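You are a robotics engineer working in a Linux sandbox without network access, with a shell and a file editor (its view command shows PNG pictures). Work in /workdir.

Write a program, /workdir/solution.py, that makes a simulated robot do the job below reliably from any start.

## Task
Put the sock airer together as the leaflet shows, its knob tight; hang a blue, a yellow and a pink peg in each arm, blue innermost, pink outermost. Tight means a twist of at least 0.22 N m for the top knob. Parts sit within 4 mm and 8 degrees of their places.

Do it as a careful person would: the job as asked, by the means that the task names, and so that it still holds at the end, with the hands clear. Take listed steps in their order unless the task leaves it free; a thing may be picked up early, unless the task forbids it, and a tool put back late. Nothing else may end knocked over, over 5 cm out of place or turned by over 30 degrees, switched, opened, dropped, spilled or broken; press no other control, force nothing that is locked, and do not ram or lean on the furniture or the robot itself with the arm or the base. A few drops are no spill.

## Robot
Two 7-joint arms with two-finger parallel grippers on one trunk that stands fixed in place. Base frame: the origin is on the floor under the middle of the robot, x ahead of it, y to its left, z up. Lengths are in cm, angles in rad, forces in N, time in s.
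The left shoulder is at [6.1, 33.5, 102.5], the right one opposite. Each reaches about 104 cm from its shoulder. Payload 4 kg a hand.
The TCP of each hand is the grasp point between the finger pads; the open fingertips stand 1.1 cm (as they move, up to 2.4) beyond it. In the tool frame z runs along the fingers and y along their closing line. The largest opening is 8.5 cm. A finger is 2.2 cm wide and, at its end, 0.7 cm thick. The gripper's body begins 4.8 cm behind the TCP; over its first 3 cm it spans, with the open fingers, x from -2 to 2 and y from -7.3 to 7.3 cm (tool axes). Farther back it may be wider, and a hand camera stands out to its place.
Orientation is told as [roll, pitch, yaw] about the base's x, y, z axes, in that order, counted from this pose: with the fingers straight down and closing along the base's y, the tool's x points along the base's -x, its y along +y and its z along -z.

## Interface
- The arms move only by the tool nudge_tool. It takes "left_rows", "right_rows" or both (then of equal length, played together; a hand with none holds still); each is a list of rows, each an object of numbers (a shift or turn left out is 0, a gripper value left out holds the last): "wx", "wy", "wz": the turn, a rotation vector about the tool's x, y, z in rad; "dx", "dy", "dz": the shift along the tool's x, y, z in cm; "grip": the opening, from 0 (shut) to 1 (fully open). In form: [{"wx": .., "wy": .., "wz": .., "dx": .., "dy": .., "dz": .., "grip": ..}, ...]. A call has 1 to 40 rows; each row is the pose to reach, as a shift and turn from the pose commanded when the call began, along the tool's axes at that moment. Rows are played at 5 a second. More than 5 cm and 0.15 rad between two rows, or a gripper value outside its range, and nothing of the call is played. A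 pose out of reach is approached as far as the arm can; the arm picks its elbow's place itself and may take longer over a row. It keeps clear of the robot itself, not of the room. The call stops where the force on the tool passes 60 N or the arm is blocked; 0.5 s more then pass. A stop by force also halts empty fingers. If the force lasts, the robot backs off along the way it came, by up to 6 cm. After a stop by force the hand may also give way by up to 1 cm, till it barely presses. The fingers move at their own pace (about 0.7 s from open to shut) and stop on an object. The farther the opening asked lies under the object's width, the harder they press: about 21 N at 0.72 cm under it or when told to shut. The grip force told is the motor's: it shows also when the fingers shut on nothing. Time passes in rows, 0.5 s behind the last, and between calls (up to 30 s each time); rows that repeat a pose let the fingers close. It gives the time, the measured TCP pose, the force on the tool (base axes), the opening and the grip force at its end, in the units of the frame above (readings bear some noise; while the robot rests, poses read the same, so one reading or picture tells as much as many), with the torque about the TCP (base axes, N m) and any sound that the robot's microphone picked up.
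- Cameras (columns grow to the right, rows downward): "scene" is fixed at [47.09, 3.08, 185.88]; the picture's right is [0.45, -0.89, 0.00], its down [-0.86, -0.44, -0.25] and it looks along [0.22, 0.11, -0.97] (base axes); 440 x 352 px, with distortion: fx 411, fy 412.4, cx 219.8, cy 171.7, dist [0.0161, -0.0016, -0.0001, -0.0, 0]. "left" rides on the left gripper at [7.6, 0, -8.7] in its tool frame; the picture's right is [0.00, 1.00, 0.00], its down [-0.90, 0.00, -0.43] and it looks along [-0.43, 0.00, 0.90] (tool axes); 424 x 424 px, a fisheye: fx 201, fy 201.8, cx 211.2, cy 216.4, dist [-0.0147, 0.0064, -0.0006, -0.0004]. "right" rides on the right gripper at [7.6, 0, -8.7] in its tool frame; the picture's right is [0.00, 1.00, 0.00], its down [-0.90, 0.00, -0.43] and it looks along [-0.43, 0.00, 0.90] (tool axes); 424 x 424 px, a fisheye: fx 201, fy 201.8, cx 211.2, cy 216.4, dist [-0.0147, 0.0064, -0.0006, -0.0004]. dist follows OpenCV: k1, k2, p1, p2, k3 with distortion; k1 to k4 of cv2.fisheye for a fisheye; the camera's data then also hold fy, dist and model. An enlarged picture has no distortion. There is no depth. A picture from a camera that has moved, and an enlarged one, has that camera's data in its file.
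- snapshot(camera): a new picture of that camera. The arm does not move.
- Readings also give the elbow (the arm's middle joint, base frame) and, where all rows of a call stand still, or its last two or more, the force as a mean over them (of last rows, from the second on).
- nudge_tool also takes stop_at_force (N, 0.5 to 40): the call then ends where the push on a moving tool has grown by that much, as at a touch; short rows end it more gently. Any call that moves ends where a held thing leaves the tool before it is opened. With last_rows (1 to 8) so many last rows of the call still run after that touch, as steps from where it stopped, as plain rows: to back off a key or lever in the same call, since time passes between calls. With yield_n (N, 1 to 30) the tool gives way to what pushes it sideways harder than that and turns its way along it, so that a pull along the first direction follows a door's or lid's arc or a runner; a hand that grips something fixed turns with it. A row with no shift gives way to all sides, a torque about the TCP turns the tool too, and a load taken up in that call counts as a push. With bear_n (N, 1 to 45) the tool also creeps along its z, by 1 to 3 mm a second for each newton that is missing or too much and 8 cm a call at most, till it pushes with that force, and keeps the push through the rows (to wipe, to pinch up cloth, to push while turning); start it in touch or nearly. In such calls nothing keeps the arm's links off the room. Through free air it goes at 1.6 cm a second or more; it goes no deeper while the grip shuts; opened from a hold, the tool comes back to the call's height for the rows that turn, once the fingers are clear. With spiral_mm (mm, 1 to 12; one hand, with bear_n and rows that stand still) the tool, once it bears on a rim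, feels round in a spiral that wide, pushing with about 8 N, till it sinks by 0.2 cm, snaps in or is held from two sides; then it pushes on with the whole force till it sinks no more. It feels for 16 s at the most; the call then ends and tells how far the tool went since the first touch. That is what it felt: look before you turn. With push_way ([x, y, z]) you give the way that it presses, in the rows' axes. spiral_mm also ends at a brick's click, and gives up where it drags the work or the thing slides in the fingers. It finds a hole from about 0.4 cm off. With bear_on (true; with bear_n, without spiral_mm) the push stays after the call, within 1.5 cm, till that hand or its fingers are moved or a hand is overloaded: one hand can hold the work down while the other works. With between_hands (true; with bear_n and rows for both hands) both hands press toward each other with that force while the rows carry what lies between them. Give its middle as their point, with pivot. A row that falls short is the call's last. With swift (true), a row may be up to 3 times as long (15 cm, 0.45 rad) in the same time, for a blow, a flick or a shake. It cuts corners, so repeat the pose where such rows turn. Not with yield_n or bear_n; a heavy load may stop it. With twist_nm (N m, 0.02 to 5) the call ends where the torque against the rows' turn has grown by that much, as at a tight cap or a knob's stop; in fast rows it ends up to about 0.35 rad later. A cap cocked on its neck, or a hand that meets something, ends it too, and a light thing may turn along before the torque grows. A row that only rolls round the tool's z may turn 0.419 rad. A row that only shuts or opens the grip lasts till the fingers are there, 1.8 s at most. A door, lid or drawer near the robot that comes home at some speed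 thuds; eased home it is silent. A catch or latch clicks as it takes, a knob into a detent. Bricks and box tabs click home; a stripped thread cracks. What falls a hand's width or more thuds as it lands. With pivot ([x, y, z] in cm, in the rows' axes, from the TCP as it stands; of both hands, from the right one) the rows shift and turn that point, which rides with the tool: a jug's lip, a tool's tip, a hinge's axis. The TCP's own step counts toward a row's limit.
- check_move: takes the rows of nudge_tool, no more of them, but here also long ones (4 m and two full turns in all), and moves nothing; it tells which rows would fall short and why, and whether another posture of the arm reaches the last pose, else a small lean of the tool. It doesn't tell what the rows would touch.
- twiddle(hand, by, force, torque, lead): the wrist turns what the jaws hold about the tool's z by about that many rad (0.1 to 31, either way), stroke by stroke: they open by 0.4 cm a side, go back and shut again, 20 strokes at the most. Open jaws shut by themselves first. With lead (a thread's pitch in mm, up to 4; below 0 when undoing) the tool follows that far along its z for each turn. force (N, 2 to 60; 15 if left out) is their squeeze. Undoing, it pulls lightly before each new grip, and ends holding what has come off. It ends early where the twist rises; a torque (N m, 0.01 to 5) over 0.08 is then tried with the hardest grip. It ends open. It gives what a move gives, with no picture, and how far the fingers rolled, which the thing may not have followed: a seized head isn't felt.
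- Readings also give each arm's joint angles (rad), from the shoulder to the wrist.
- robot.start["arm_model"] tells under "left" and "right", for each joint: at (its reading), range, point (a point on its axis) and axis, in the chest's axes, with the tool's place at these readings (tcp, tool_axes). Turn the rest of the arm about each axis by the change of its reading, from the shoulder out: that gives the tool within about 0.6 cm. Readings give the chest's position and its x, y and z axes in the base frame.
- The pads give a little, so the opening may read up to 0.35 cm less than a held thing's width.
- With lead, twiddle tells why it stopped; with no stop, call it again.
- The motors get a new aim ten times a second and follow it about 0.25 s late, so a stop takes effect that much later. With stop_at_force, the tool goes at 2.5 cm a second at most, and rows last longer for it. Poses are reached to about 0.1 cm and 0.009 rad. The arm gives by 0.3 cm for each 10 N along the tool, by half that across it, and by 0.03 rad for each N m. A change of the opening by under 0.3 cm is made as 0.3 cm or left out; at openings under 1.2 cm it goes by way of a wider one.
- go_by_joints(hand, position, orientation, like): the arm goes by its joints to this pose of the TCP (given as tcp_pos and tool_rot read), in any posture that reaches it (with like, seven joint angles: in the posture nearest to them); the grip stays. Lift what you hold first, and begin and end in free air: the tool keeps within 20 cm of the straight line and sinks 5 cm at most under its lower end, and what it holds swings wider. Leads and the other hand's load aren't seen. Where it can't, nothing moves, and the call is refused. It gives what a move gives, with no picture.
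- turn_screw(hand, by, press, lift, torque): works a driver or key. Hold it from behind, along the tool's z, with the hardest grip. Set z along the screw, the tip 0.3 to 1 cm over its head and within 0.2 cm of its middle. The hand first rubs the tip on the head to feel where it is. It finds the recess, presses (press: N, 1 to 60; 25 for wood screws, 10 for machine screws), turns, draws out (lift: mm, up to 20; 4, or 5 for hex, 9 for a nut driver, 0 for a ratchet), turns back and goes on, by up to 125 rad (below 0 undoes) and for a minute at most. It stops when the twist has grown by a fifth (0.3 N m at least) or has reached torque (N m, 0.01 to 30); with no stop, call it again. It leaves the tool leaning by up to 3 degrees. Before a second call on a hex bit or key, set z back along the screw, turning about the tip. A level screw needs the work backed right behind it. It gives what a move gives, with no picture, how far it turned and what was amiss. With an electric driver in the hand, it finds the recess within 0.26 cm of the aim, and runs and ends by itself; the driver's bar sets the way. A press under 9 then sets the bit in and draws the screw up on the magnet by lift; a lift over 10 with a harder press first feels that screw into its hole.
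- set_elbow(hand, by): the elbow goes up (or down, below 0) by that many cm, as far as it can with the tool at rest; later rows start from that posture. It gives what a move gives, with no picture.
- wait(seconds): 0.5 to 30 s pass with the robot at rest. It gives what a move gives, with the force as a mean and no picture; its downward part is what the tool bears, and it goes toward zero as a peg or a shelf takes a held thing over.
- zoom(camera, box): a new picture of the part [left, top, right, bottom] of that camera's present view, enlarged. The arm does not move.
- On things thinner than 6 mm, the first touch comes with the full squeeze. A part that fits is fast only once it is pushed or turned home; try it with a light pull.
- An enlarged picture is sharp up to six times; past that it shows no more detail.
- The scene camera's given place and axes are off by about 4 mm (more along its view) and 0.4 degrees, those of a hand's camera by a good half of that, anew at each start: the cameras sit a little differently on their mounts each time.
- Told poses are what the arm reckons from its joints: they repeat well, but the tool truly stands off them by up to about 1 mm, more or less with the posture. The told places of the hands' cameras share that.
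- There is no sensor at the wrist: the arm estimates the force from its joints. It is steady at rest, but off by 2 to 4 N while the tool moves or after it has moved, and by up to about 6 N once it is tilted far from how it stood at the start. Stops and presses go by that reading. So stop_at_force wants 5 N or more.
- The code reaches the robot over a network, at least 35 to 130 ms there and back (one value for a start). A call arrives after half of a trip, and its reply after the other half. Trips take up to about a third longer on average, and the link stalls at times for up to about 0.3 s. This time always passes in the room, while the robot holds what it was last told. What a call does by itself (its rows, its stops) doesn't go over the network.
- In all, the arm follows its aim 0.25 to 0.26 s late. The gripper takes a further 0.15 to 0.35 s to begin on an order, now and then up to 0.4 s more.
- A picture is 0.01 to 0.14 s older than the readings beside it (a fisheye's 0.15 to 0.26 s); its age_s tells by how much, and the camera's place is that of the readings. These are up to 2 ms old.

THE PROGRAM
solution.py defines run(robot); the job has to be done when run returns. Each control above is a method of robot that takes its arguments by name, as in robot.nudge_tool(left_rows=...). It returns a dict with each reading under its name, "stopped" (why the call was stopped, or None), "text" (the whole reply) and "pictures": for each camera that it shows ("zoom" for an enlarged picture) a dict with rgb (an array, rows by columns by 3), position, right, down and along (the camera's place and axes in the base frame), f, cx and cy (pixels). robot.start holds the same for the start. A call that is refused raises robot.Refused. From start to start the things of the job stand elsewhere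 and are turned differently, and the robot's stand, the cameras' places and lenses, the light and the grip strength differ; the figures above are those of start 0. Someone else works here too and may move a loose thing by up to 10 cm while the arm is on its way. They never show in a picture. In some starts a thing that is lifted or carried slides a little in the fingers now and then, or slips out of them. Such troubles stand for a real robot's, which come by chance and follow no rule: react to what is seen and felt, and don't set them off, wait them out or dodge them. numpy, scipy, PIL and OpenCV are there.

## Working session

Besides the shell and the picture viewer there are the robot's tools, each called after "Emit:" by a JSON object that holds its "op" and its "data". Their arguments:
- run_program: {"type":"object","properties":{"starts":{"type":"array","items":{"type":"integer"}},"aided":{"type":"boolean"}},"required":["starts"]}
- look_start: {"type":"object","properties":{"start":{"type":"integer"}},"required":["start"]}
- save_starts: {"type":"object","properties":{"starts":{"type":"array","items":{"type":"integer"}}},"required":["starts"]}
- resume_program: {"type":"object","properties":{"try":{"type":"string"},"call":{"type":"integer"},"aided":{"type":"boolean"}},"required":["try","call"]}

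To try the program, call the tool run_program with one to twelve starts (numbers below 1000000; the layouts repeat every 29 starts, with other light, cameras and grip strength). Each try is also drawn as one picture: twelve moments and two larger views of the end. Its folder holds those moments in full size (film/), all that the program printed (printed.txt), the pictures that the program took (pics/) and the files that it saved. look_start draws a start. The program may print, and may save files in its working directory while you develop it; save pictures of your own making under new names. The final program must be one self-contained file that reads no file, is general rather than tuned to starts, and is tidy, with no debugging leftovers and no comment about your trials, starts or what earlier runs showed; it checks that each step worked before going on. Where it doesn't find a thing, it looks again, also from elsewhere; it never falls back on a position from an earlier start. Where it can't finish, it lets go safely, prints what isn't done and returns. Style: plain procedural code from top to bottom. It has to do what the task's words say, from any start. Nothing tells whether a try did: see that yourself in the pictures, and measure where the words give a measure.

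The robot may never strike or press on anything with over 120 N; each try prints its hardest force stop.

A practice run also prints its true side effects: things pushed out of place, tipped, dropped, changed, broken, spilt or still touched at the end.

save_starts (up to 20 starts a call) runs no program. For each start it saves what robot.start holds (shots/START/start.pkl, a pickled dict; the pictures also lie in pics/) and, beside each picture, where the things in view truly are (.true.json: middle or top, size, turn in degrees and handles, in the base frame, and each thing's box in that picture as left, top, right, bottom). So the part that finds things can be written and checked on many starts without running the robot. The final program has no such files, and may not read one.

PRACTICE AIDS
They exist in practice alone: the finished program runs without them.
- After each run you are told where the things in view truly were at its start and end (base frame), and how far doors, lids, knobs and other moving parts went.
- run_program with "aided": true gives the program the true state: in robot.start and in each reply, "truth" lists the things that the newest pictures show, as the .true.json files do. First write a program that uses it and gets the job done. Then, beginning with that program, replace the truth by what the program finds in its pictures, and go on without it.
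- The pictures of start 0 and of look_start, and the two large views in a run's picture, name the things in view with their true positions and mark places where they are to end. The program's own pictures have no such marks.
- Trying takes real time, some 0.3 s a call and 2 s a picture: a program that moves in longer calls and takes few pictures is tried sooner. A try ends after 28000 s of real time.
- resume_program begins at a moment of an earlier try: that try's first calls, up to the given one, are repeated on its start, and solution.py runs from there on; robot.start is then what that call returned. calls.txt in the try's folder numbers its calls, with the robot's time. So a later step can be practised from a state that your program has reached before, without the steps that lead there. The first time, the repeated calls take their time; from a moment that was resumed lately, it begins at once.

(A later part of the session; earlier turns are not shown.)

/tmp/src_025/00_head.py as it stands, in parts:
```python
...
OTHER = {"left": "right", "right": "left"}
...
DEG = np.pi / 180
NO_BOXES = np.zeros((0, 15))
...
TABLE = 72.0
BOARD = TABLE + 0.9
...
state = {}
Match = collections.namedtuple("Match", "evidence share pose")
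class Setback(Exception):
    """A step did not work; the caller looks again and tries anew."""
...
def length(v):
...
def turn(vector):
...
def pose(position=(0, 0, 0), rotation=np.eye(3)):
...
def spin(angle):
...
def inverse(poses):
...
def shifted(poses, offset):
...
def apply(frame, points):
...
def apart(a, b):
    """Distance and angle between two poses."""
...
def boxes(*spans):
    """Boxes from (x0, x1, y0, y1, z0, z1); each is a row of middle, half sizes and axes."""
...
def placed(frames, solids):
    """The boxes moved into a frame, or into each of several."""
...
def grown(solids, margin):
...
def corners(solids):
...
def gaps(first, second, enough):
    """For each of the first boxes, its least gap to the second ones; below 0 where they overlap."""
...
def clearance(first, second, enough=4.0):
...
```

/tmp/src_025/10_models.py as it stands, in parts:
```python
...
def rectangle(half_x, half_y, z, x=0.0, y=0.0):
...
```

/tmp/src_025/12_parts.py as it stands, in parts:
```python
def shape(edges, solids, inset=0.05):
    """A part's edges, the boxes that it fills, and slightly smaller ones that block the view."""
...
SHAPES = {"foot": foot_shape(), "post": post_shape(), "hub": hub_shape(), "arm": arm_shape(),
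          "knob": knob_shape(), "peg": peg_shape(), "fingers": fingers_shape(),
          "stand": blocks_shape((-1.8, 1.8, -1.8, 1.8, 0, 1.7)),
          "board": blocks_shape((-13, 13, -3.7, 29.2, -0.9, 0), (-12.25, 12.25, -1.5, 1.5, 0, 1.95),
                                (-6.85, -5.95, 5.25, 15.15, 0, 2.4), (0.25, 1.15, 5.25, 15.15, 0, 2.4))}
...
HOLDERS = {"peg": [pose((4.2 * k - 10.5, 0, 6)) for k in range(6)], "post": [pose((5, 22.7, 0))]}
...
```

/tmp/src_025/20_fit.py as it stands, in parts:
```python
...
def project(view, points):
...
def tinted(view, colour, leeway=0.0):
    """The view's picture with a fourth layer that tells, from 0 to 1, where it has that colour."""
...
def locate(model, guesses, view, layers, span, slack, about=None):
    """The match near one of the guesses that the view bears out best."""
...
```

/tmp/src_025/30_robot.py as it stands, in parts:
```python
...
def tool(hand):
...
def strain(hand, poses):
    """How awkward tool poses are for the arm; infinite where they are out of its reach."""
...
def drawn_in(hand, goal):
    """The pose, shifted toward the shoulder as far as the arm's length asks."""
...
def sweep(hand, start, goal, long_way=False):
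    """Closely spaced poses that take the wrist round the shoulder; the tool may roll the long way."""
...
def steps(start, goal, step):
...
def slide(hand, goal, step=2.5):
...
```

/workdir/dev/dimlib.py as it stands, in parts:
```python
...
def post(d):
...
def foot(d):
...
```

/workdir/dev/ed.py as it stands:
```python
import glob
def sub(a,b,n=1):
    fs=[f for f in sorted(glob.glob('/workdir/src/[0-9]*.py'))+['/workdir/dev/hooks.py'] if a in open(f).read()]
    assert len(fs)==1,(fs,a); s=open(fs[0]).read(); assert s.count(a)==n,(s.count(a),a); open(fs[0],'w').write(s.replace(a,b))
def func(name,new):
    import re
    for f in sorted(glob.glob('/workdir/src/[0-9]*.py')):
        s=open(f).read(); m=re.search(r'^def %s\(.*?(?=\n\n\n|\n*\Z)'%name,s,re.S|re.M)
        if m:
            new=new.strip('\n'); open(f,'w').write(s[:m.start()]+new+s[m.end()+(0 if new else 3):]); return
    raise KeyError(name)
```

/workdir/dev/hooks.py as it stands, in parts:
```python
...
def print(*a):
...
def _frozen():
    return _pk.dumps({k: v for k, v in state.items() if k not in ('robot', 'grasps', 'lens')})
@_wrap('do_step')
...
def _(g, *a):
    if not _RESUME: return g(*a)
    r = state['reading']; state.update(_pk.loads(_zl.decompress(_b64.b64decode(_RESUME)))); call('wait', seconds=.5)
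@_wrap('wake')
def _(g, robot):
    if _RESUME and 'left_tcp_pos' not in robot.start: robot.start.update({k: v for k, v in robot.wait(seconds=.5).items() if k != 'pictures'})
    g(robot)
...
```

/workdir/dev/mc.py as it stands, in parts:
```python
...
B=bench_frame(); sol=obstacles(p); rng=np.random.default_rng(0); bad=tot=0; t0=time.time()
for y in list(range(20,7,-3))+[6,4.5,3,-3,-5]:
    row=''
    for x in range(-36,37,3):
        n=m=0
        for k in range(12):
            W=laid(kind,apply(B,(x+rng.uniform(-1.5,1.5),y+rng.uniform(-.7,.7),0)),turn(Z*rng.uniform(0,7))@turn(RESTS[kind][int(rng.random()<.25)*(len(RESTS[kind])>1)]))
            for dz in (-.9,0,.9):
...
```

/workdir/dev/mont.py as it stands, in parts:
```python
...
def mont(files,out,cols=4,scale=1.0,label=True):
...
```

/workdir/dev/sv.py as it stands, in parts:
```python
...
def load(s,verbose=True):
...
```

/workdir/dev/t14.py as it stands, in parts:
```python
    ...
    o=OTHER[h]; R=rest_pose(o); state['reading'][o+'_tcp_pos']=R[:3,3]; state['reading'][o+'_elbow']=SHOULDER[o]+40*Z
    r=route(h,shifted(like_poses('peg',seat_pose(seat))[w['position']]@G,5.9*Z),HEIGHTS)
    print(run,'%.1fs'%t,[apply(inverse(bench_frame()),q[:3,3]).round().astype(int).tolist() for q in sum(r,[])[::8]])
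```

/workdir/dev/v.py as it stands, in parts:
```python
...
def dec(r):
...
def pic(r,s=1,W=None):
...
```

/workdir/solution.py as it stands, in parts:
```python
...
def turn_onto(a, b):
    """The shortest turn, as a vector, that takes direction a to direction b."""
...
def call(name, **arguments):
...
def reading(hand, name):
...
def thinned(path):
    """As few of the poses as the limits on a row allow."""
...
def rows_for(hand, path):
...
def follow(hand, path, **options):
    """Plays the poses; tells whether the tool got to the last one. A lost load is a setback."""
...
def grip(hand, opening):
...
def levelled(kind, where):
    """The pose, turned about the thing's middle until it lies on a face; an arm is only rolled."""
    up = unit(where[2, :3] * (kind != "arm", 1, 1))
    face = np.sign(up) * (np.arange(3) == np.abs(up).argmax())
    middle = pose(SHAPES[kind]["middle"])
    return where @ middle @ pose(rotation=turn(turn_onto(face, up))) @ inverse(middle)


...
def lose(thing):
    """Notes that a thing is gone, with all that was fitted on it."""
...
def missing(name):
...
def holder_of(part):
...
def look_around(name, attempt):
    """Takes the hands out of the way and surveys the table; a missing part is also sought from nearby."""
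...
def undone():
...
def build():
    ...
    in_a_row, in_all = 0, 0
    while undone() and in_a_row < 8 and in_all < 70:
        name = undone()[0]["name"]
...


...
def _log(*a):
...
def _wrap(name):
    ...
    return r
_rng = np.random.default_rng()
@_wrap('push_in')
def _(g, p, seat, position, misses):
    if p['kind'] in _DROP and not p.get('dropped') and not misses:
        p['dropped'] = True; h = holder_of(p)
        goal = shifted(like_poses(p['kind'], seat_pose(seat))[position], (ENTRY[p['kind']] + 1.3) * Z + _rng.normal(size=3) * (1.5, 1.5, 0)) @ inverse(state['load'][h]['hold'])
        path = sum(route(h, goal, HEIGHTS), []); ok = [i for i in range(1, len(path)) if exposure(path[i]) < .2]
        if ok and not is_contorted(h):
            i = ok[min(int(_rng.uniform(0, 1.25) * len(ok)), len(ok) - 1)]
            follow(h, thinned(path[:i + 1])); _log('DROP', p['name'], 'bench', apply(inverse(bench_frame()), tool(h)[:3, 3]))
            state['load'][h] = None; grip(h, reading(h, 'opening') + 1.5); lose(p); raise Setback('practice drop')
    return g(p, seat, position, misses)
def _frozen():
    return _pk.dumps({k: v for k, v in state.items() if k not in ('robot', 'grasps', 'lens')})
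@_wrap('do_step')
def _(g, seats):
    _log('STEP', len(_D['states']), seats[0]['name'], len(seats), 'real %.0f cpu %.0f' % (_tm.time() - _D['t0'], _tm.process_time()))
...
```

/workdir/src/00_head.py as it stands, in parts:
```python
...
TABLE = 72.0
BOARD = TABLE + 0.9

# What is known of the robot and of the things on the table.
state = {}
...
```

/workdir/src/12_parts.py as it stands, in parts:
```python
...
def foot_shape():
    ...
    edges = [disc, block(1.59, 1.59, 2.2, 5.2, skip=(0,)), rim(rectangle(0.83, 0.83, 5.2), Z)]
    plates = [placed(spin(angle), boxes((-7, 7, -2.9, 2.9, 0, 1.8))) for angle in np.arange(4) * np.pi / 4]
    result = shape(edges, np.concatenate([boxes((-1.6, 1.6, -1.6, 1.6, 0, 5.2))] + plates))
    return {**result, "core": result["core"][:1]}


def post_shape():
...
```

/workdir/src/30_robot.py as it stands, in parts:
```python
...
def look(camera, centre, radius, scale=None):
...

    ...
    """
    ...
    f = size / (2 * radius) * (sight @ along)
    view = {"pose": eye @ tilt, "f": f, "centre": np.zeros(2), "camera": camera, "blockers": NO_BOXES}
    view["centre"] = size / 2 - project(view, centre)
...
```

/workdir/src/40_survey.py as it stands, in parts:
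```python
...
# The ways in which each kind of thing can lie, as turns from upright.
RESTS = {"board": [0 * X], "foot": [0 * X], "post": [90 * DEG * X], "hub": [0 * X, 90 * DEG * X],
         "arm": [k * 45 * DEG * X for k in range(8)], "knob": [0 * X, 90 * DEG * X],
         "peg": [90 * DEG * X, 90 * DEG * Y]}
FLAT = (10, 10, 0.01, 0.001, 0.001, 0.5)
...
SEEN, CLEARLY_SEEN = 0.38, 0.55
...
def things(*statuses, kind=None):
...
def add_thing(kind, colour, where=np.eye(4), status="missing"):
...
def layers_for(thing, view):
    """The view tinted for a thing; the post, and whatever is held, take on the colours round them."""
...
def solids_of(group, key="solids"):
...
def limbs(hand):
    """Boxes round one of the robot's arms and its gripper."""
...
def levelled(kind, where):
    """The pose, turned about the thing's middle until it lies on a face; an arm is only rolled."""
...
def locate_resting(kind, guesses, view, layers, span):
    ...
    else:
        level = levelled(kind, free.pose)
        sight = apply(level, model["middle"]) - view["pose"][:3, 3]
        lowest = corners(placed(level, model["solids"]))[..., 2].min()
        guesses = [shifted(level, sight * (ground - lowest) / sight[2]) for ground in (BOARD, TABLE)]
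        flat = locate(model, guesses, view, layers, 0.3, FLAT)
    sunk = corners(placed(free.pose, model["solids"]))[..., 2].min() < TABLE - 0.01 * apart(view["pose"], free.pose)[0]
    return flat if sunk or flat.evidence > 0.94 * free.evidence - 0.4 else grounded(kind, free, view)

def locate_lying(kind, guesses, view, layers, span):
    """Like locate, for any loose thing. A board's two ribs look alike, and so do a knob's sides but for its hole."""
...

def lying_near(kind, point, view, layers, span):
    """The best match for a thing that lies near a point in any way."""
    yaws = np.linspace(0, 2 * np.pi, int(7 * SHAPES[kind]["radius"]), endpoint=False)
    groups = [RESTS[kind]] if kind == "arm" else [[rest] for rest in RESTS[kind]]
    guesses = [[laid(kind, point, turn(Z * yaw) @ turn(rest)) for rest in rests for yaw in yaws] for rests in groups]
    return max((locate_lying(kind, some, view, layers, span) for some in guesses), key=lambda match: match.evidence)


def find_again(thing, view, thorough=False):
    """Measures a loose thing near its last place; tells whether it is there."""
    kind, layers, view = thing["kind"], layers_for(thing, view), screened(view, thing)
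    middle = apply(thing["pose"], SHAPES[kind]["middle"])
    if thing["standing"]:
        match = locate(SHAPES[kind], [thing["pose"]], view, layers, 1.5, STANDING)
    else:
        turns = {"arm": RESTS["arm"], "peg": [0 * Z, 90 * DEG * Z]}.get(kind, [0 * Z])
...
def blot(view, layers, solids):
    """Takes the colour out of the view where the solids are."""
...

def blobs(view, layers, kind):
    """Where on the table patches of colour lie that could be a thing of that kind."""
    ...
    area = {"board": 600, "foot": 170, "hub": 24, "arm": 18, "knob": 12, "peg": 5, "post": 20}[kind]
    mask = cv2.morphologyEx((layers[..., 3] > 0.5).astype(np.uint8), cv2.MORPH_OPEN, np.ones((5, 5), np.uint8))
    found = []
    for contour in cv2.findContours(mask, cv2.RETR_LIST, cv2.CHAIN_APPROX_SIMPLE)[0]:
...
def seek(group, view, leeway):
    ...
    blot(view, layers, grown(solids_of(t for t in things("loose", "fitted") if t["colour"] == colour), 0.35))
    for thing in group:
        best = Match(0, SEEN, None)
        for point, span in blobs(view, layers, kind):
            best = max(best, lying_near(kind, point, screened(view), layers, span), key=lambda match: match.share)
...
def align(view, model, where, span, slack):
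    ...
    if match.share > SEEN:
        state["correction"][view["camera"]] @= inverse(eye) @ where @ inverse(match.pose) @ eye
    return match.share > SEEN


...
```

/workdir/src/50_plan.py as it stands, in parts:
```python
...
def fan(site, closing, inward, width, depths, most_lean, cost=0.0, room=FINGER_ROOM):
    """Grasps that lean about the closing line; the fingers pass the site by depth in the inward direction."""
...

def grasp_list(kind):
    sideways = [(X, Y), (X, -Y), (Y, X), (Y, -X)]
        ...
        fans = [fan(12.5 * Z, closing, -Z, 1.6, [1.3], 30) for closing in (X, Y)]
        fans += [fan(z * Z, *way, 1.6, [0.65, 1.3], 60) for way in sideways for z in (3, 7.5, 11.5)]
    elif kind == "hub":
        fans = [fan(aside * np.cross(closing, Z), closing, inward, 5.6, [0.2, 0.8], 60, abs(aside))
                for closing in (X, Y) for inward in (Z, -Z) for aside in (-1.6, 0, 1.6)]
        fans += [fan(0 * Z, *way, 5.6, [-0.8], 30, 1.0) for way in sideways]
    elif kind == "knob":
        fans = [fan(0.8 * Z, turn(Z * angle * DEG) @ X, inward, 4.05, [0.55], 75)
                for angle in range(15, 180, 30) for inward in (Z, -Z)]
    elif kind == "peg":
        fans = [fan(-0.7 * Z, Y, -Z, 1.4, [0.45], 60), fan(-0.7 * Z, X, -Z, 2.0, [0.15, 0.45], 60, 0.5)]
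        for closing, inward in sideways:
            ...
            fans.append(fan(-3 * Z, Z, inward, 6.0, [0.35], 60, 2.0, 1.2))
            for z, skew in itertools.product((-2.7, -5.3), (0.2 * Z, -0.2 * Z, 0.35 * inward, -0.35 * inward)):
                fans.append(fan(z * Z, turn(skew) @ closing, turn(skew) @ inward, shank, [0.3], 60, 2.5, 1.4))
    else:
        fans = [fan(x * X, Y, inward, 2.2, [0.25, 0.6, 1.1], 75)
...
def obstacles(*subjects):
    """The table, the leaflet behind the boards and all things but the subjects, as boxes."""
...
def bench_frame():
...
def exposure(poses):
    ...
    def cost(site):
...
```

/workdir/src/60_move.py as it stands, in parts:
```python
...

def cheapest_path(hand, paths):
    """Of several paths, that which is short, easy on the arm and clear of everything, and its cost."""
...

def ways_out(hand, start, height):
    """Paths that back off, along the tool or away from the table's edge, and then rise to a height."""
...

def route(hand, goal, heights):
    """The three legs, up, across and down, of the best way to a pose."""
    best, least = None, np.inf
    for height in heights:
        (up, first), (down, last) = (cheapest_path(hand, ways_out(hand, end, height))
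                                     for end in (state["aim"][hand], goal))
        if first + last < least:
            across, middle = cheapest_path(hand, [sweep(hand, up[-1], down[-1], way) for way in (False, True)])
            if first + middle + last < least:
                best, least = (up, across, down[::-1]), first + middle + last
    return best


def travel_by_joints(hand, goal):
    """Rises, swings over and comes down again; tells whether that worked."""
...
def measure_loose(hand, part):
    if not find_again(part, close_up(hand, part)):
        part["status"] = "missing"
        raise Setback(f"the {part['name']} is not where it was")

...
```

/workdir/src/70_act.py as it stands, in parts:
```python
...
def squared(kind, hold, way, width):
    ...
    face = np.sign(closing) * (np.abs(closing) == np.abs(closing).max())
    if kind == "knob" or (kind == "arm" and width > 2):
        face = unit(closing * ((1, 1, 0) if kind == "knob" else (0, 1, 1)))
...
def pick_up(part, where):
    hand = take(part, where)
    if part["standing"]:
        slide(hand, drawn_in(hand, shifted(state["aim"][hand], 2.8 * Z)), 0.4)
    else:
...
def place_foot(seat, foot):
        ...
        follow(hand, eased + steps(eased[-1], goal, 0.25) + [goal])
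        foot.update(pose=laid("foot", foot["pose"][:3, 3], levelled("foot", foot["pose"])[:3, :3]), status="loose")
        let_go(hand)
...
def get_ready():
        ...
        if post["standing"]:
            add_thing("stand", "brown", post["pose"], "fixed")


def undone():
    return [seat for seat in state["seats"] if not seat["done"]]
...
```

View /workdir/pics/a.png

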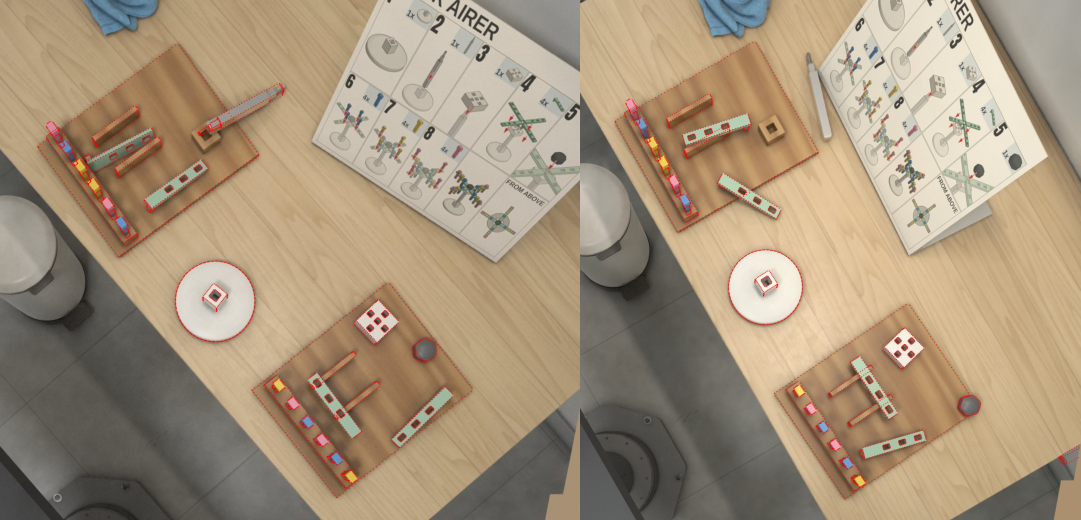

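```bash
cd /workdir; export OMP_NUM_THREADS=1 OPENBLAS_NUM_THREADS=1; python - <<'E'
import sys; sys.path.insert(0,'dev')
from ed import *
sub('''RESTS = {"board": [0 * X], "foot": [0 * X], "post": [90 * DEG * X], "hub": [0 * X, 90 * DEG * X],
         "arm": [k * 45 * DEG * X for k in range(8)], "knob": [0 * X, 90 * DEG * X],
         "peg": [90 * DEG * X, 90 * DEG * Y]}''','''RESTS = {"board": [0 * X], "foot": [0 * X], "post": [angle * DEG * X for angle in (90, 80, 100, 0)],
         "hub": [0 * X, 90 * DEG * X], "arm": [k * 45 * DEG * X for k in range(8)], "knob": [0 * X, 90 * DEG * X],
         "peg": [90 * DEG * X, 90 * DEG * Y, 0 * X]}''')
sub('''    plates = [placed(spin(angle), boxes((-7, 7, -2.9, 2.9, 0, 1.8))) for angle in np.arange(4) * np.pi / 4]
    result = shape(edges, np.concatenate([boxes((-1.6, 1.6, -1.6, 1.6, 0, 5.2))] + plates))
    return {**result, "core": result["core"][:1]}
''','''    plates = [placed(spin(angle), boxes((-7, 7, -2.9, 2.9, 0, 1.8))) for angle in np.arange(4) * np.pi / 4]
    result = shape(edges, np.concatenate([boxes((-1.6, 1.6, -1.6, 1.6, 0, 5.2))] + plates))
    result["core"][1:, 3:5] *= 0.8
    return result
''')
func('laid','''
def lowest(kind, where):
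    return corners(placed(where, SHAPES[kind]["solids"]))[..., 2].min()


def laid(kind, where, view, ground):
    """The pose, shifted along the line of sight until the thing's lowest point is at that height."""
    sight = apply(where, SHAPES[kind]["middle"]) - view["pose"][:3, 3]
    return shifted(where, sight * (ground - lowest(kind, where)) / sight[2])


def supported(kind, where, view):
    """The poses near this one, along the line of sight, in which the thing lies on top of something."""
    tops = corners(view["blockers"])[..., 2].max(1).round(2)
    poses = {top: laid(kind, where, view, top + 0.04) for top in set(tops) if abs(top - lowest(kind, where)) < 4}
    return [one for top, one in poses.items()
            if clearance(placed(one, SHAPES[kind]["solids"]), view["blockers"][tops == top]) < 0.1] or [where]
''')
sub('''        level = levelled(kind, free.pose)
        sight = apply(level, model["middle"]) - view["pose"][:3, 3]
        lowest = corners(placed(level, model["solids"]))[..., 2].min()
        guesses = [shifted(level, sight * (ground - lowest) / sight[2]) for ground in (BOARD, TABLE)]
        flat = locate(model, guesses, view, layers, 0.3, FLAT)
    sunk = corners(placed(free.pose, model["solids"]))[..., 2].min() < TABLE - 0.01 * apart(view["pose"], free.pose)[0]
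''','''        flat = locate(model, supported(kind, levelled(kind, free.pose), view), view, layers, 0.3, FLAT)
    sunk = lowest(kind, free.pose) < TABLE - 0.01 * apart(view["pose"], free.pose)[0]
''')
func('lying_near','''
def lying_near(kind, point, view, layers, span):
    """The best match for a thing that shows near a point and lies in any way, be it on top of the airer."""
    model, arms = SHAPES[kind], solids_of(things("fitted", kind="arm"))
    grounds = [TABLE if kind in ("board", "foot") else BOARD]
    if clearance(placed(laid(kind, pose(point - model["middle"]), view, ARMS_TOP), model["solids"]), arms) < 3:
        grounds.append(ARMS_TOP)
    yaws = np.linspace(0, 2 * np.pi, int(7 * model["radius"]), endpoint=False)
    matches = []
    for ground, rests in itertools.product(grounds, [RESTS[kind]] if kind == "arm" else zip(RESTS[kind])):
        rotations = [turn(Z * yaw) @ turn(rest) for rest in rests for yaw in yaws]
        guesses = [laid(kind, pose(point - one @ model["middle"], one), view, ground) for one in rotations]
        matches.append(locate_lying(kind, guesses, view, layers, span))
    return max(matches, key=lambda match: match.evidence)
''')
sub('BOARD = TABLE + 0.9\n','BOARD = TABLE + 0.9\nARMS_TOP = TABLE + 18.7\n')
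sub('''        foot.update(pose=laid("foot", foot["pose"][:3, 3], levelled("foot", foot["pose"])[:3, :3]), status="loose")''',
'''        foot.update(pose=pose([*foot["pose"][:2, 3], TABLE], levelled("foot", foot["pose"])[:3, :3]), status="loose")''')
sub('''def blobs(view, layers, kind):''','''def clutter(view, colour, leeway):
    """Where the view shows what had that colour from the start, without being one of the parts."""
    first = state["first view"]
    layers = tinted(first, colour, leeway)
    blot(first, layers, first["parts"])
    square = rectangle(5, 5, TABLE, *view["point"][:2])
    warp = cv2.getPerspectiveTransform(*(project(one, square).astype(np.float32) for one in (first, view)))
    mask = cv2.morphologyEx((layers[..., 3] > 0.5).astype(np.uint8), cv2.MORPH_OPEN, np.ones((5, 5), np.uint8))
    return cv2.warpPerspective(cv2.dilate(mask, np.ones((9, 9), np.uint8)), warp, view["rgb"].shape[1::-1])


def blobs(view, layers, kind):''')
sub('''    for thing in group:
        best = Match(0, SEEN, None)
        for point, span in blobs(view, layers, kind):''','''    fresh = 1 - clutter(view, colour, leeway) if "first view" in state else 1
    for thing in group:
        best = Match(0, SEEN, None)
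        for point, span in blobs(view, fresh * patches(layers), kind):''')
sub('''    mask = cv2.morphologyEx((layers[..., 3] > 0.5).astype(np.uint8), cv2.MORPH_OPEN, np.ones((5, 5), np.uint8))
    return cv2.warpPerspective(cv2.dilate(mask,''','''    return cv2.warpPerspective(cv2.dilate(patches(layers),''')
sub('''    mask = cv2.morphologyEx((layers[..., 3] > 0.5).astype(np.uint8), cv2.MORPH_OPEN, np.ones((5, 5), np.uint8))
''','')
sub('def blobs(view, layers, kind):','def blobs(view, mask, kind):')
sub('''def clutter(view''','''def patches(layers):
    return cv2.morphologyEx((layers[..., 3] > 0.5).astype(np.uint8), cv2.MORPH_OPEN, np.ones((5, 5), np.uint8))


def clutter(view''')
sub('''"camera": camera, "blockers": NO_BOXES}''','''"camera": camera, "point": centre,
            "blockers": NO_BOXES}''')
sub('''@= inverse(eye) @ where @ inverse(match.pose) @ eye
''','''@= inverse(eye) @ where @ inverse(match.pose) @ eye
        view["pose"] = where @ inverse(match.pose) @ view["pose"]
''')
sub('''            add_thing("stand", "brown", post["pose"], "fixed")
''','''            add_thing("stand", "brown", post["pose"], "fixed")
    if not things("missing"):
        state["first view"] = {**scene, "parts": grown(solids_of(things("loose")), 2.0)}
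''')
sub('''    if not find_again(part, close_up(hand, part)):
        part["status"] = "missing"
        raise Setback(f"the {part['name']} is not where it was")''','''    if find_again(part, close_up(hand, part)):
        return
    if part["standing"] or not find_again(part, close_up(hand, part, 0.2), True):
        part["status"] = "missing"
        raise Setback(f"the {part['name']} is not where it was")''')
sub('''    if part["standing"]:
        slide(hand, drawn_in''','''    if part["kind"] in HOLDERS and part["pose"][2, 2] > 0.9:
        slide(hand, drawn_in''')
sub("('robot', 'grasps', 'lens')})","('robot', 'grasps', 'lens', 'first view')})")
sub('''    if not _RESUME: return g(*a)
''','''    if not _RESUME:
        g(*a)
        if 'first view' in state: v = state['first view']; _pk.dump({**v, 'chroma': None, 'rgb': np.clip(v['rgb'], 0, 255).astype('u1')}, open('first.pkl', 'wb'))
        return
''')
E
cd dev; python - <<'E'
s=open('mc.py').read()
s=s.replace("W=laid(kind,apply(B,(x+rng.uniform(-1.5,1.5),y+rng.uniform(-.7,.7),0)),turn(Z*rng.uniform(0,7))@turn(RESTS[kind][int(rng.random()<.25)*(len(RESTS[kind])>1)]))",
"R=turn(Z*rng.uniform(0,7))@turn({'post':RESTS['post'][0],'arm':[.15*Y,np.pi*X,np.pi/2*X][k%3]}.get(kind,RESTS[kind][int(rng.random()<.2)])); W=pose(apply(B,(x+rng.uniform(-1.5,1.5),y+rng.uniform(-.7,.7),0))-R@SHAPES[kind]['middle'],R); W=shifted(W,Z*(BOARD-lowest(kind,W)))")
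s=s.replace("list(range(20,7,-3))+[6,4.5,3,-3,-5]","[34,30,26,22,18,14,10,6,3.5,-4]").replace("range(-36,37,3)","range(-52,53,4)")
open('mc.py','w').write(s)
E
(python mc.py 025_start86 1; python mc.py 025_start86 2; python mc.py 025_start86 8 ) > /tmp/a.txt & (python mc.py 025_start86 5; python mc.py 025_start86 11) > /tmp/b.txt; wait; paste <(cut -c1-34 /tmp/a.txt) <(cut -c1-34 /tmp/b.txt)
```

```text
post 452 foot [-0.014  3.323 -0.90	arm 2916 foot [ 0.196  3.29  -1.00
 34.0 332323322312113232333332122	 34.0 .....1..1 .11121.22121...1.
 30.0 132223322222323221222311232	 30.0 11..........1.11........1..
 26.0 2231.2131.21111221.312  2.2	 26.0 ............11.............
 22.0 2322.1.  1.3.1211.   .3..11	 22.0 ....................... ...
 18.0 1.122111 11.......2.2132221	 18.0 .............1.............
 14.0 21.....  ..........   . ..1	 14.0 .... . ....................
 10.0 11..   ...........1 . .....	 10.0 .... . ............ . .....
  6.0 ....   ...........     ....	  6.0 ....    ..........   ......
  3.5 ....12 1..... ....      1..	  3.5 ....    ............  .....
 -4.0 .....1   ..........211 ....	 -4.0 ...... ....................
223 631 6s	26 691 33s
hub 472 foot [ 0.01   3.254 -0.978	blue peg 918 foot [ 0.475  3.086 -
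 34.0 23222.11.1 .23..1231222311.	 34.0 .1.2....111.223333332321.21
 30.0 .....2...........1..12 11.1	 30.0 ............112221.........
 26.0 21...1. 1.......1.....  ...	 26.0 .....1......11.11..........
 22.0 .11...  1...1.........1 ...	 22.0 ....... ........1..........
 18.0 .... .   ...1..............	 18.0 .............11121.........
 14.0 ...1      .......... ..  ..	 14.0 ............1211.1.........
 10.0 ....   .......1.... . .....	 10.0 .... . .....2123... .......
  6.0 ...... ...... .....     ...	  6.0 ............1111... . .....
  3.5 ..      ....  ......    ...	  3.5 ...1.1......2 1......1.....
 -4.0 ...1..     .......    .....	 -4.0 ..................... .....
61 612 7s	84 771 17s
knob 264 foot [ 0.354  3.175 -1.00	
 34.0 .2..12...1...2333333221.1..	
 30.0 1..21......1..3331..1..1.1.	
 26.0 111.1...1.....11...........	
 22.0 .1..... ......1........1...	
 18.0 ....2......1...............	
 14.0 .... .......131.1.. . .....	
 10.0 .... .......21..2.. 1 .....	
  6.0 ......1..1..3 3.... . .....	
  3.5 .... 221.1.21 3............	
 -4.0 ...........................	
95 760 7s	
```

```bash
cd /workdir; export OMP_NUM_THREADS=1 OPENBLAS_NUM_THREADS=1; python - <<'E'
import sys; sys.path.insert(0,'dev')
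from ed import *
sub('''def grasp_list(kind):''','''def skewed(site, closing, inward, width, depth, most_lean, skews):
    """Fans that are rolled or yawed off the faces by pairs of angles; the part turns to fit as the fingers shut."""
    fans = []
    for (roll, yaw), side in itertools.product(skews, (1, -1)):
        skew = turn(side * roll * np.cross(closing, inward)) @ turn(side * yaw * inward)
        fans.append(fan(site, skew @ closing, skew @ inward, width, [depth], most_lean,
                        1.5 + 4 * (roll + abs(yaw)), 1.1 + roll + 2 * abs(yaw)))
    return fans


def grasp_list(kind):''')
sub('''            for z, skew in itertools.product((-2.7, -5.3), (0.2 * Z, -0.2 * Z, 0.35 * inward, -0.35 * inward)):
                fans.append(fan(z * Z, turn(skew) @ closing, turn(skew) @ inward, shank, [0.3], 60, 2.5, 1.4))
''','''            fans += skewed(-3 * Z, Z, inward, 6.0, 0.3, 67.5, [(0, 0.2), (0, 0.45)])
            fans += skewed(-5.3 * Z, closing, inward, shank, 0.3, 67.5, [(0.2, 0), (0, 0.25), (0, 0.55)])
            fans += skewed(-2.7 * Z, closing, inward, shank, 0.2, 45, [(0.2, 0), (0.4, 0), (0, 0.35)])
''')
sub('''for way in sideways for z in (3, 7.5, 11.5)]
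''','''for way in sideways for z in (3, 7.5, 11.5)]
        for way, z in itertools.product(sideways, (2, 11.5)):
            fans += skewed(z * Z, *way, 1.6, 0.4, 45, [(0.3, 0), (0, 0.3), (0, 0.6), (0.3, 0.6), (0.3, -0.6)])
''')
sub('''        fans += [fan(0 * Z, *way, 5.6, [-0.8], 30, 1.0) for way in sideways]
''','''        fans += [fan(0 * Z, *way, 5.6, [-0.8], 30, 1.0) for way in sideways]
        for closing, inward in itertools.product((X, Y), (Z, -Z)):
            fans += skewed(0 * Z, closing, inward, 5.6, 0.3, 60, [(0.15, 0), (0, 0.3), (0.15, 0.4), (0.15, -0.4)])
''')
sub('''for angle in range(15, 180, 30) for inward in (Z, -Z)]
''','''for angle in range(15, 180, 30) for inward in (Z, -Z)]
        fans += [fan(1.1 * Z, Z, turn(Z * angle * DEG) @ X, 2.2, [0.7], 0, 1.0) for angle in range(0, 360, 15)]
''')
sub('''    if kind == "knob" or (kind == "arm" and width > 2):''','''    if (kind == "knob" and width > 3) or (kind == "arm" and width > 2):''')
# carrying
func('cheapest_path','''
def cheapest_path(hand, paths, onward=0):
    """Of several paths, that which is short, easy on the arm, clear of everything and safe for a load, and its cost.

    onward tells for how many poses the tool will go on as high and as near the table's edge as it ends.
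    """
    other = OTHER[hand]
    body, solids = body_of(hand), np.r_[obstacles(), limbs(other)[:2], placed(tool(other), body_of(other))]

    def costs(path):
        room = gaps(placed(path, body), solids, 2.5).reshape(len(path), -1).min(1)
        risk = 0.3 * exposure(path) + 0.001 * (path[:, 2, 3] - TABLE) if state["load"][hand] else 0
        return 0.02 + 0.1 * (2.5 - room) ** 3 + 10 * (room < 0) + 0.02 * np.minimum(strain(hand, path), 100) + risk

    path, each = min(((path, costs(np.array(path))) for path in paths),
                     key=lambda pair: pair[1].sum() + onward * pair[1][-1])
    return path, each.sum()
''')
func('ways_out','''
def ways_out(hand, start, height, afar):
    """Paths that back off along the tool and rise to a height; a load that goes afar may first go aside, and sink."""
    offsets = [-back * start[:3, 2] for back in (0, 7, 14)]
    if afar:
        asides = (0, 20, -20) if start[2, 3] > height + 3 > TABLE else (0,)
        offsets += [bench_frame()[:3, :3] @ (aside, inward, 1.5) for aside in asides for inward in (5, 9, 14)]
    paths = []
    for offset in offsets:
        bend = drawn_in(hand, shifted(start, offset))
        top = drawn_in(hand, shifted(bend, Z * max(height - bend[2, 3], -30 * (length(offset) > 20))))
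        paths.append([start] + steps(start, bend, 1) + steps(bend, top, 1))
    return paths
''')
func('route','''
def route(hand, goal, heights):
    """The three legs, out, across and in, of the best way to a pose."""
    start, best, least = state["aim"][hand], None, np.inf
    afar = bool(state["load"][hand]) and apart(start, goal)[0] > 15
    for height in heights:
        (up, first), (down, last) = (cheapest_path(hand, ways_out(hand, end, height, afar), 30 * afar)
                                     for end in (start, goal))
        if first + last < least:
            across, middle = cheapest_path(hand, [sweep(hand, up[-1], down[-1], way) for way in (False, True)])
            if first + middle + last < least:
                best, least = (up, across, down[::-1]), first + middle + last
    return best
''')
E
cd dev; sed -i 's/r=route(h,/t=time.time(); r=route(h,/; s/print(run,.%.1fs.%t,/print(run,"%.1fs"%(time.time()-t),len(sum(r,[])),/; s/\[::8\]/[::12]/' t14.py; python t14.py | tr -d ' ' ; (python mc.py 025_start86 1; python mc.py 025_start86 2 ) > /tmp/a.txt & (python mc.py 025_start86 8; python mc.py 025_start86 11) > /tmp/b.txt; wait; paste <(cut -c1-34 /tmp/a.txt) <(cut -c1-34 /tmp/b.txt)
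```

```text
025_start670.6s119[[37,-1,10],[35,4,12],[32,5,14],[29,5,16],[25,6,18],[21,7,20],[18,7,22],[14,8,24],[11,9,26],[8,10,28]]
025_start670.8s68[[21,-1,10],[20,-1,18],[14,-1,22],[9,-2,26],[3,-3,30],[0,-4,33]]
025_start40.7s112[[-38,-3,10],[-37,3,12],[-33,4,14],[-29,6,16],[-25,7,18],[-21,8,20],[-17,8,23],[-13,9,25],[-9,9,27],[-6,6,27]]
025_start700.8s169[[21,0,10],[20,3,17],[17,0,28],[15,-1,33],[13,1,33],[11,2,33],[8,3,33],[6,4,33],[3,5,33],[1,6,33],[-2,7,33],[-5,7,33],[-7,8,33],[-10,8,33],[-10,3,26]]
025_start720.6s59[[36,-5,10],[33,3,13],[23,7,18],[13,9,23],[4,9,28]]
025_start780.6s108[[-28,-1,10],[-27,4,12],[-25,5,14],[-22,6,17],[-20,6,19],[-17,7,21],[-15,7,23],[-12,8,25],[-9,8,28]]
post 1572 foot [-0.014  3.323 -0.9	knob 312 foot [ 0.354  3.175 -1.00
 34.0 13.323322312113232333212..2	 34.0 .1...1.......233232321..1..
 30.0 .1..1321...11.311.221211121	 30.0 ..............3331.........
 26.0 .....1......1.1....1..  ...	 26.0 ..............11...........
 22.0 .......  .........   ......	 22.0 ....... ......1............
 18.0 ........ .............1....	 18.0 ...........................
 14.0 .......  ..........   . ...	 14.0 .... .......131.1.. . .....
 10.0 ....   ............ . .....	 10.0 .... .......21..2.. . .....
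  6.0 ....   ...........     ....	  6.0 ......1..1..3 3.... . .....
  3.5 .....2 1..... ....      ...	  3.5 .... ..1.1.21 2............
 -4.0 ......   ..........11. ....	 -4.0 ...........................
91 631 18s	63 760 7s
hub 1048 foot [ 0.01   3.254 -0.97	blue peg 1478 foot [ 0.475  3.086 
 34.0 .2..2.11.1 .11..123122231..	 34.0 1...........2133322........
 30.0 .....................1 .1..	 30.0 ..............12...........
 26.0 1...... ..............  ...	 26.0 ...........................
 22.0 ......  ............... ...	 22.0 ....... ...................
 18.0 .... .   ..................	 18.0 .............1.............
 14.0 ....      .......... ..  ..	 14.0 .............11............
 10.0 ....   ............ . .....	 10.0 .... . .......13... .......
  6.0 ...... ...... .....     ...	  6.0 ............11..... . .....
  3.5 ..      ....  ......    ...	  3.5 ............1 .............
 -4.0 ......     .......    .....	 -4.0 ..................... .....
29 612 14s	30 771 24s
```

```bash
cd /workdir/dev; export OMP_NUM_THREADS=1 OPENBLAS_NUM_THREADS=1; cat > t15.py <<'E'
"""thorough refit of poor 'loose' views"""
from v import *
CEN={'arm': (0, 0, -1), 'peg': (0, 0, -3), 'post': (0, 0, 8.95), 'foot': (0, 0, 2.6)}
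ims=[]
for run in sys.argv[2:]:
    z=pickle.load(open(f'/workdir/runs/{run}/z.pkl','rb')); state.update(pickle.loads(z['states'][-1][1]))
    for r in z['views']:
        k=r['kind']
        if r['tag']!='loose' or k in('foot','arm') or (k in HOLDERS and r['guesses'][0][2,2]>.99) or r['match'][1]>float(sys.argv[1]): continue
        v=dec(r); t=dict(kind=k,colour=r['colour'],status='loose'); t0=time.time()
        m=lying_near(k,apply(r['guesses'][0],SHAPES[k]['middle']),v,layers_for(t,v),2.5); c=apply(m.pose,CEN.get(k,(0,0,0)))
        U=[u for u in r['truth'] if k in u['name'] and (k!='peg' or r['colour'] in u['name'])]; u=min(U,key=lambda u:length(u['centre']-c)) if U else None
        print(run[4:],r['n'],k,'%.2f>%.2f'%(r['match'][1],m.share),'%.0fs'%(time.time()-t0),(c-u['centre']).round(1) if u else '','t%.0f/%.0f'%(np.arccos(m.pose[2,2].clip(-1,1))/DEG,u['tilt'] if u else -1))
        ims.append(pic(r,.5,m.pose))
mont(ims,'/workdir/pics/a.png',8,1)
E
python t15.py 0.56 026_start44 026_start26 026_start25 026_start86
```

```text
start44 12 post 0.52>0.87 4s [-0.   0.1  0.1] t102/101
start44 14 post 0.43>0.87 5s [-0.   0.   0.2] t102/101
start44 18 post 0.39>0.52 4s [-40.8 -12.2   0. ] t88/101
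start44 19 post 0.39>0.54 3s [-41.2 -11.5   0.6] t85/101
start44 21 post 0.55>0.87 5s [ 0. -0. -0.] t101/101
start44 141 knob 0.55>0.74 2s  t0/-1
start44 142 knob 0.54>0.79 2s  t0/-1
start44 145 knob 0.55>0.69 2s  t179/-1
start44 146 knob 0.34>0.63 2s  t176/-1
start44 179 peg 0.32>0.48 2s [ 0.2 -0.3 -0.9] t0/0
start44 181 peg 0.44>0.44 2s [-11.7 -10.9   0.4] t90/86
start44 182 peg 0.32>0.37 2s [-11.7 -11.    0.4] t90/86
start44 184 peg 0.14>0.64 2s [ 0. -0. -0.] t0/0
start44 186 peg 0.39>0.35 2s [ 0.5 -0.6  0.3] t12/0
start26 33 hub 0.27>0.79 3s [0.  0.1 0. ] t15/15
start26 34 hub 0.23>0.77 3s [-0.   0.1  0. ] t15/15
start26 142 knob 0.54>0.75 2s  t3/-1
start26 143 knob 0.53>0.72 2s  t1/-1
start26 147 knob 0.50>0.64 2s  t4/-1
start26 177 peg 0.01>0.02 1s [  0.1  20.  -17.4] t0/58
start26 179 peg 0.01>0.01 1s [  0.4  18.3 -17.4] t0/58
start26 181 peg 0.01>0.02 1s [ -0.4  20.3 -17.4] t0/58
start26 183 peg 0.01>0.01 1s [ -1.2  20.2 -17.4] t0/58
start25 8 post 0.22>0.37 4s [-8.2  5.8  8.7] t10/90
start25 25 hub 0.41>0.94 2s [0.1 0.  0.2] t0/0
start25 28 hub 0.13>0.39 2s [ 79.2 -68.6  76.4] t20/0
start25 30 hub 0.04>0.03 3s [70.5  2.7 73.7] t90/0
start25 34 hub 0.16>0.48 3s [ 96.9 -11.7  73.7] t90/0
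start25 36 hub 0.06>0.28 3s [57.  -3.4 74.9] t0/0
start25 40 hub 0.11>0.35 3s [ 83.1 -49.3  73.7] t90/0
start86 13 post 0.21>0.35 5s [-22.  40.  -4.] t2/0
start86 18 post 0.20>0.33 5s [-22.4  39.5  -4.4] t1/0
start86 21 post 0.40>0.49 4s [-12.1  50.5 -12.3] t93/0
start86 28 post 0.40>0.47 4s [-13.9  55.2 -10.8] t77/0
```

View /workdir/pics/a.png

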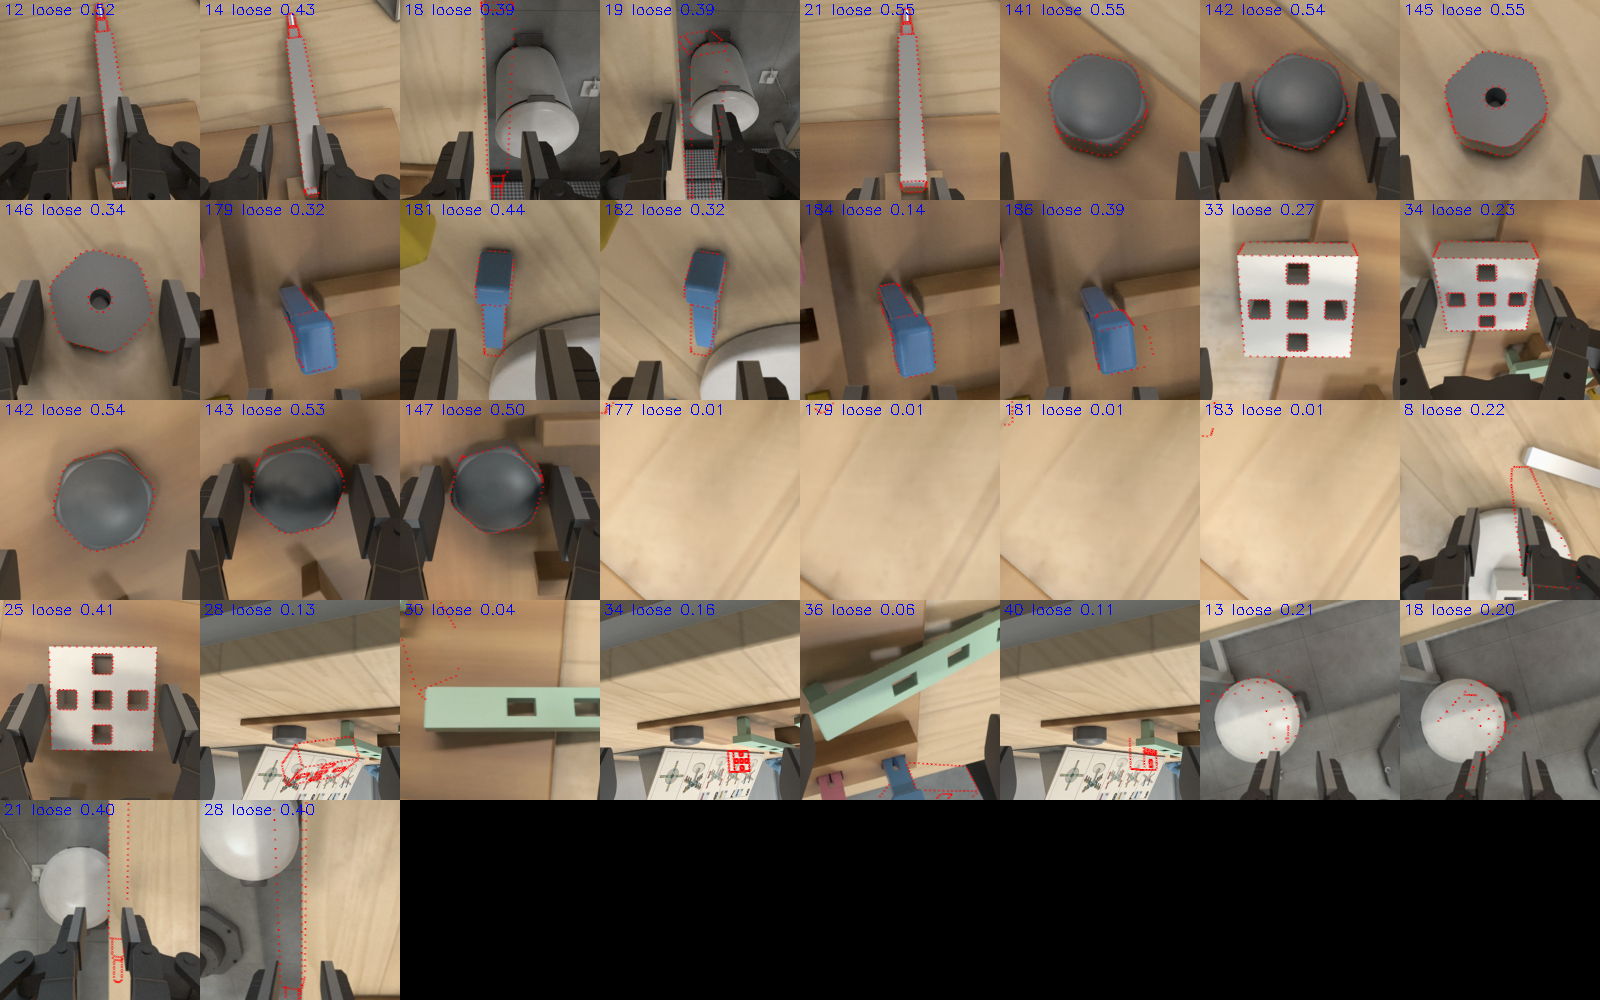

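```bash
cd /workdir; export OMP_NUM_THREADS=1 OPENBLAS_NUM_THREADS=1; python - <<'E'
import sys; sys.path.insert(0,'dev')
from ed import *
sub('''    """The pose, turned about the thing's middle until it lies on a face; an arm is only rolled."""''',
'''    """The pose, turned about the thing's middle until it lies on a face; an arm is only rolled, a peg's tip sinks."""''')
sub('''    middle = pose(SHAPES[kind]["middle"])
    return where @ middle @ pose(rotation=turn(turn_onto(face, up)))''','''    middle = pose(SHAPES[kind]["middle"])
    return where @ middle @ pose(rotation=turn(turn_onto(face + 0.065 * Z * (kind == "peg"), up)))''')
sub('''< TABLE - 0.01 * apart(view["pose"], free.pose)[0]''','''< TABLE - 0.15 - 0.01 * apart(view["pose"], free.pose)[0]''')
sub('''if p['kind'] in _DROP and not p.get('dropped') and not misses:
        p['dropped'] = True; h = holder_of(p)''','''if p['kind'] != 'peg' and _rng.random() > .3: p['dropped'] = True
    if p['kind'] in _DROP and not p.get('dropped') and not misses:
        p['dropped'] = True; h = holder_of(p)''')
sub('''            follow(h, thinned(path[:i + 1])); _log('DROP', p['name'], 'bench', apply(inverse(bench_frame()), tool(h)[:3, 3]))
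            state['load'][h] = None; grip(h, reading(h, 'opening') + 1.5); lose(p); raise Setback('practice drop')''',
'''            a, b = thinned(path[:i + 1]), thinned(path[i:] + path[-1:])[:3]
            follow(h, a[:-12]); a = a[-12:]; rows = rows_for(h, a + b + b[-1:] * 2); rows[h + '_rows'][max(len(a) - 2, 0)]['grip'] = min(float(reading(h, 'opening') + 1) / 8.5, 1)
            call('nudge_tool', **rows); state['aim'][h] = tool(h); _log('DROP', p['name'], 'bench', apply(inverse(bench_frame()), path[i][:3, 3]))
            state['load'][h] = None; lose(p); look_around(p['name'], 1); raise _Dropped()''')
sub('''_rng = np.random.default_rng()
''','''_rng = np.random.default_rng()
class _Dropped(Exception): pass
@_wrap('do_step')
def _(g, seats):
    try: g(seats)
    except _Dropped: pass
@_wrap('build')
def _(g):
    g()
    while _DROP and undone() and 'peg' in undone()[0]['name']:
        name = undone()[0]['name']; print('GIVEUP', name)
        for s in undone():
            if s['name'] == name: s['done'] = True
        for t in missing(name): t['status'] = 'gone'
        g()
''')
E
cd dev; python t15.py 0.56 026_start44 | grep peg; cd ..; DROP="post hub arm knob peg" python dev/build.py dev 120; sed -i 's/in_a_row < 8/in_a_row < 5/' solution.py
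```

```text
start44 179 peg 0.32>0.48 2s [ 0.2 -0.3 -0.9] t0/0
start44 181 peg 0.44>0.48 2s [-11.7 -11.    0.3] t86/86
start44 182 peg 0.32>0.62 2s [-11.7 -10.8   0.1] t85/86
start44 184 peg 0.14>0.64 2s [ 0. -0. -0.] t0/0
start44 186 peg 0.39>0.36 2s [ 0.9 -4.1 -3. ] t86/0
```

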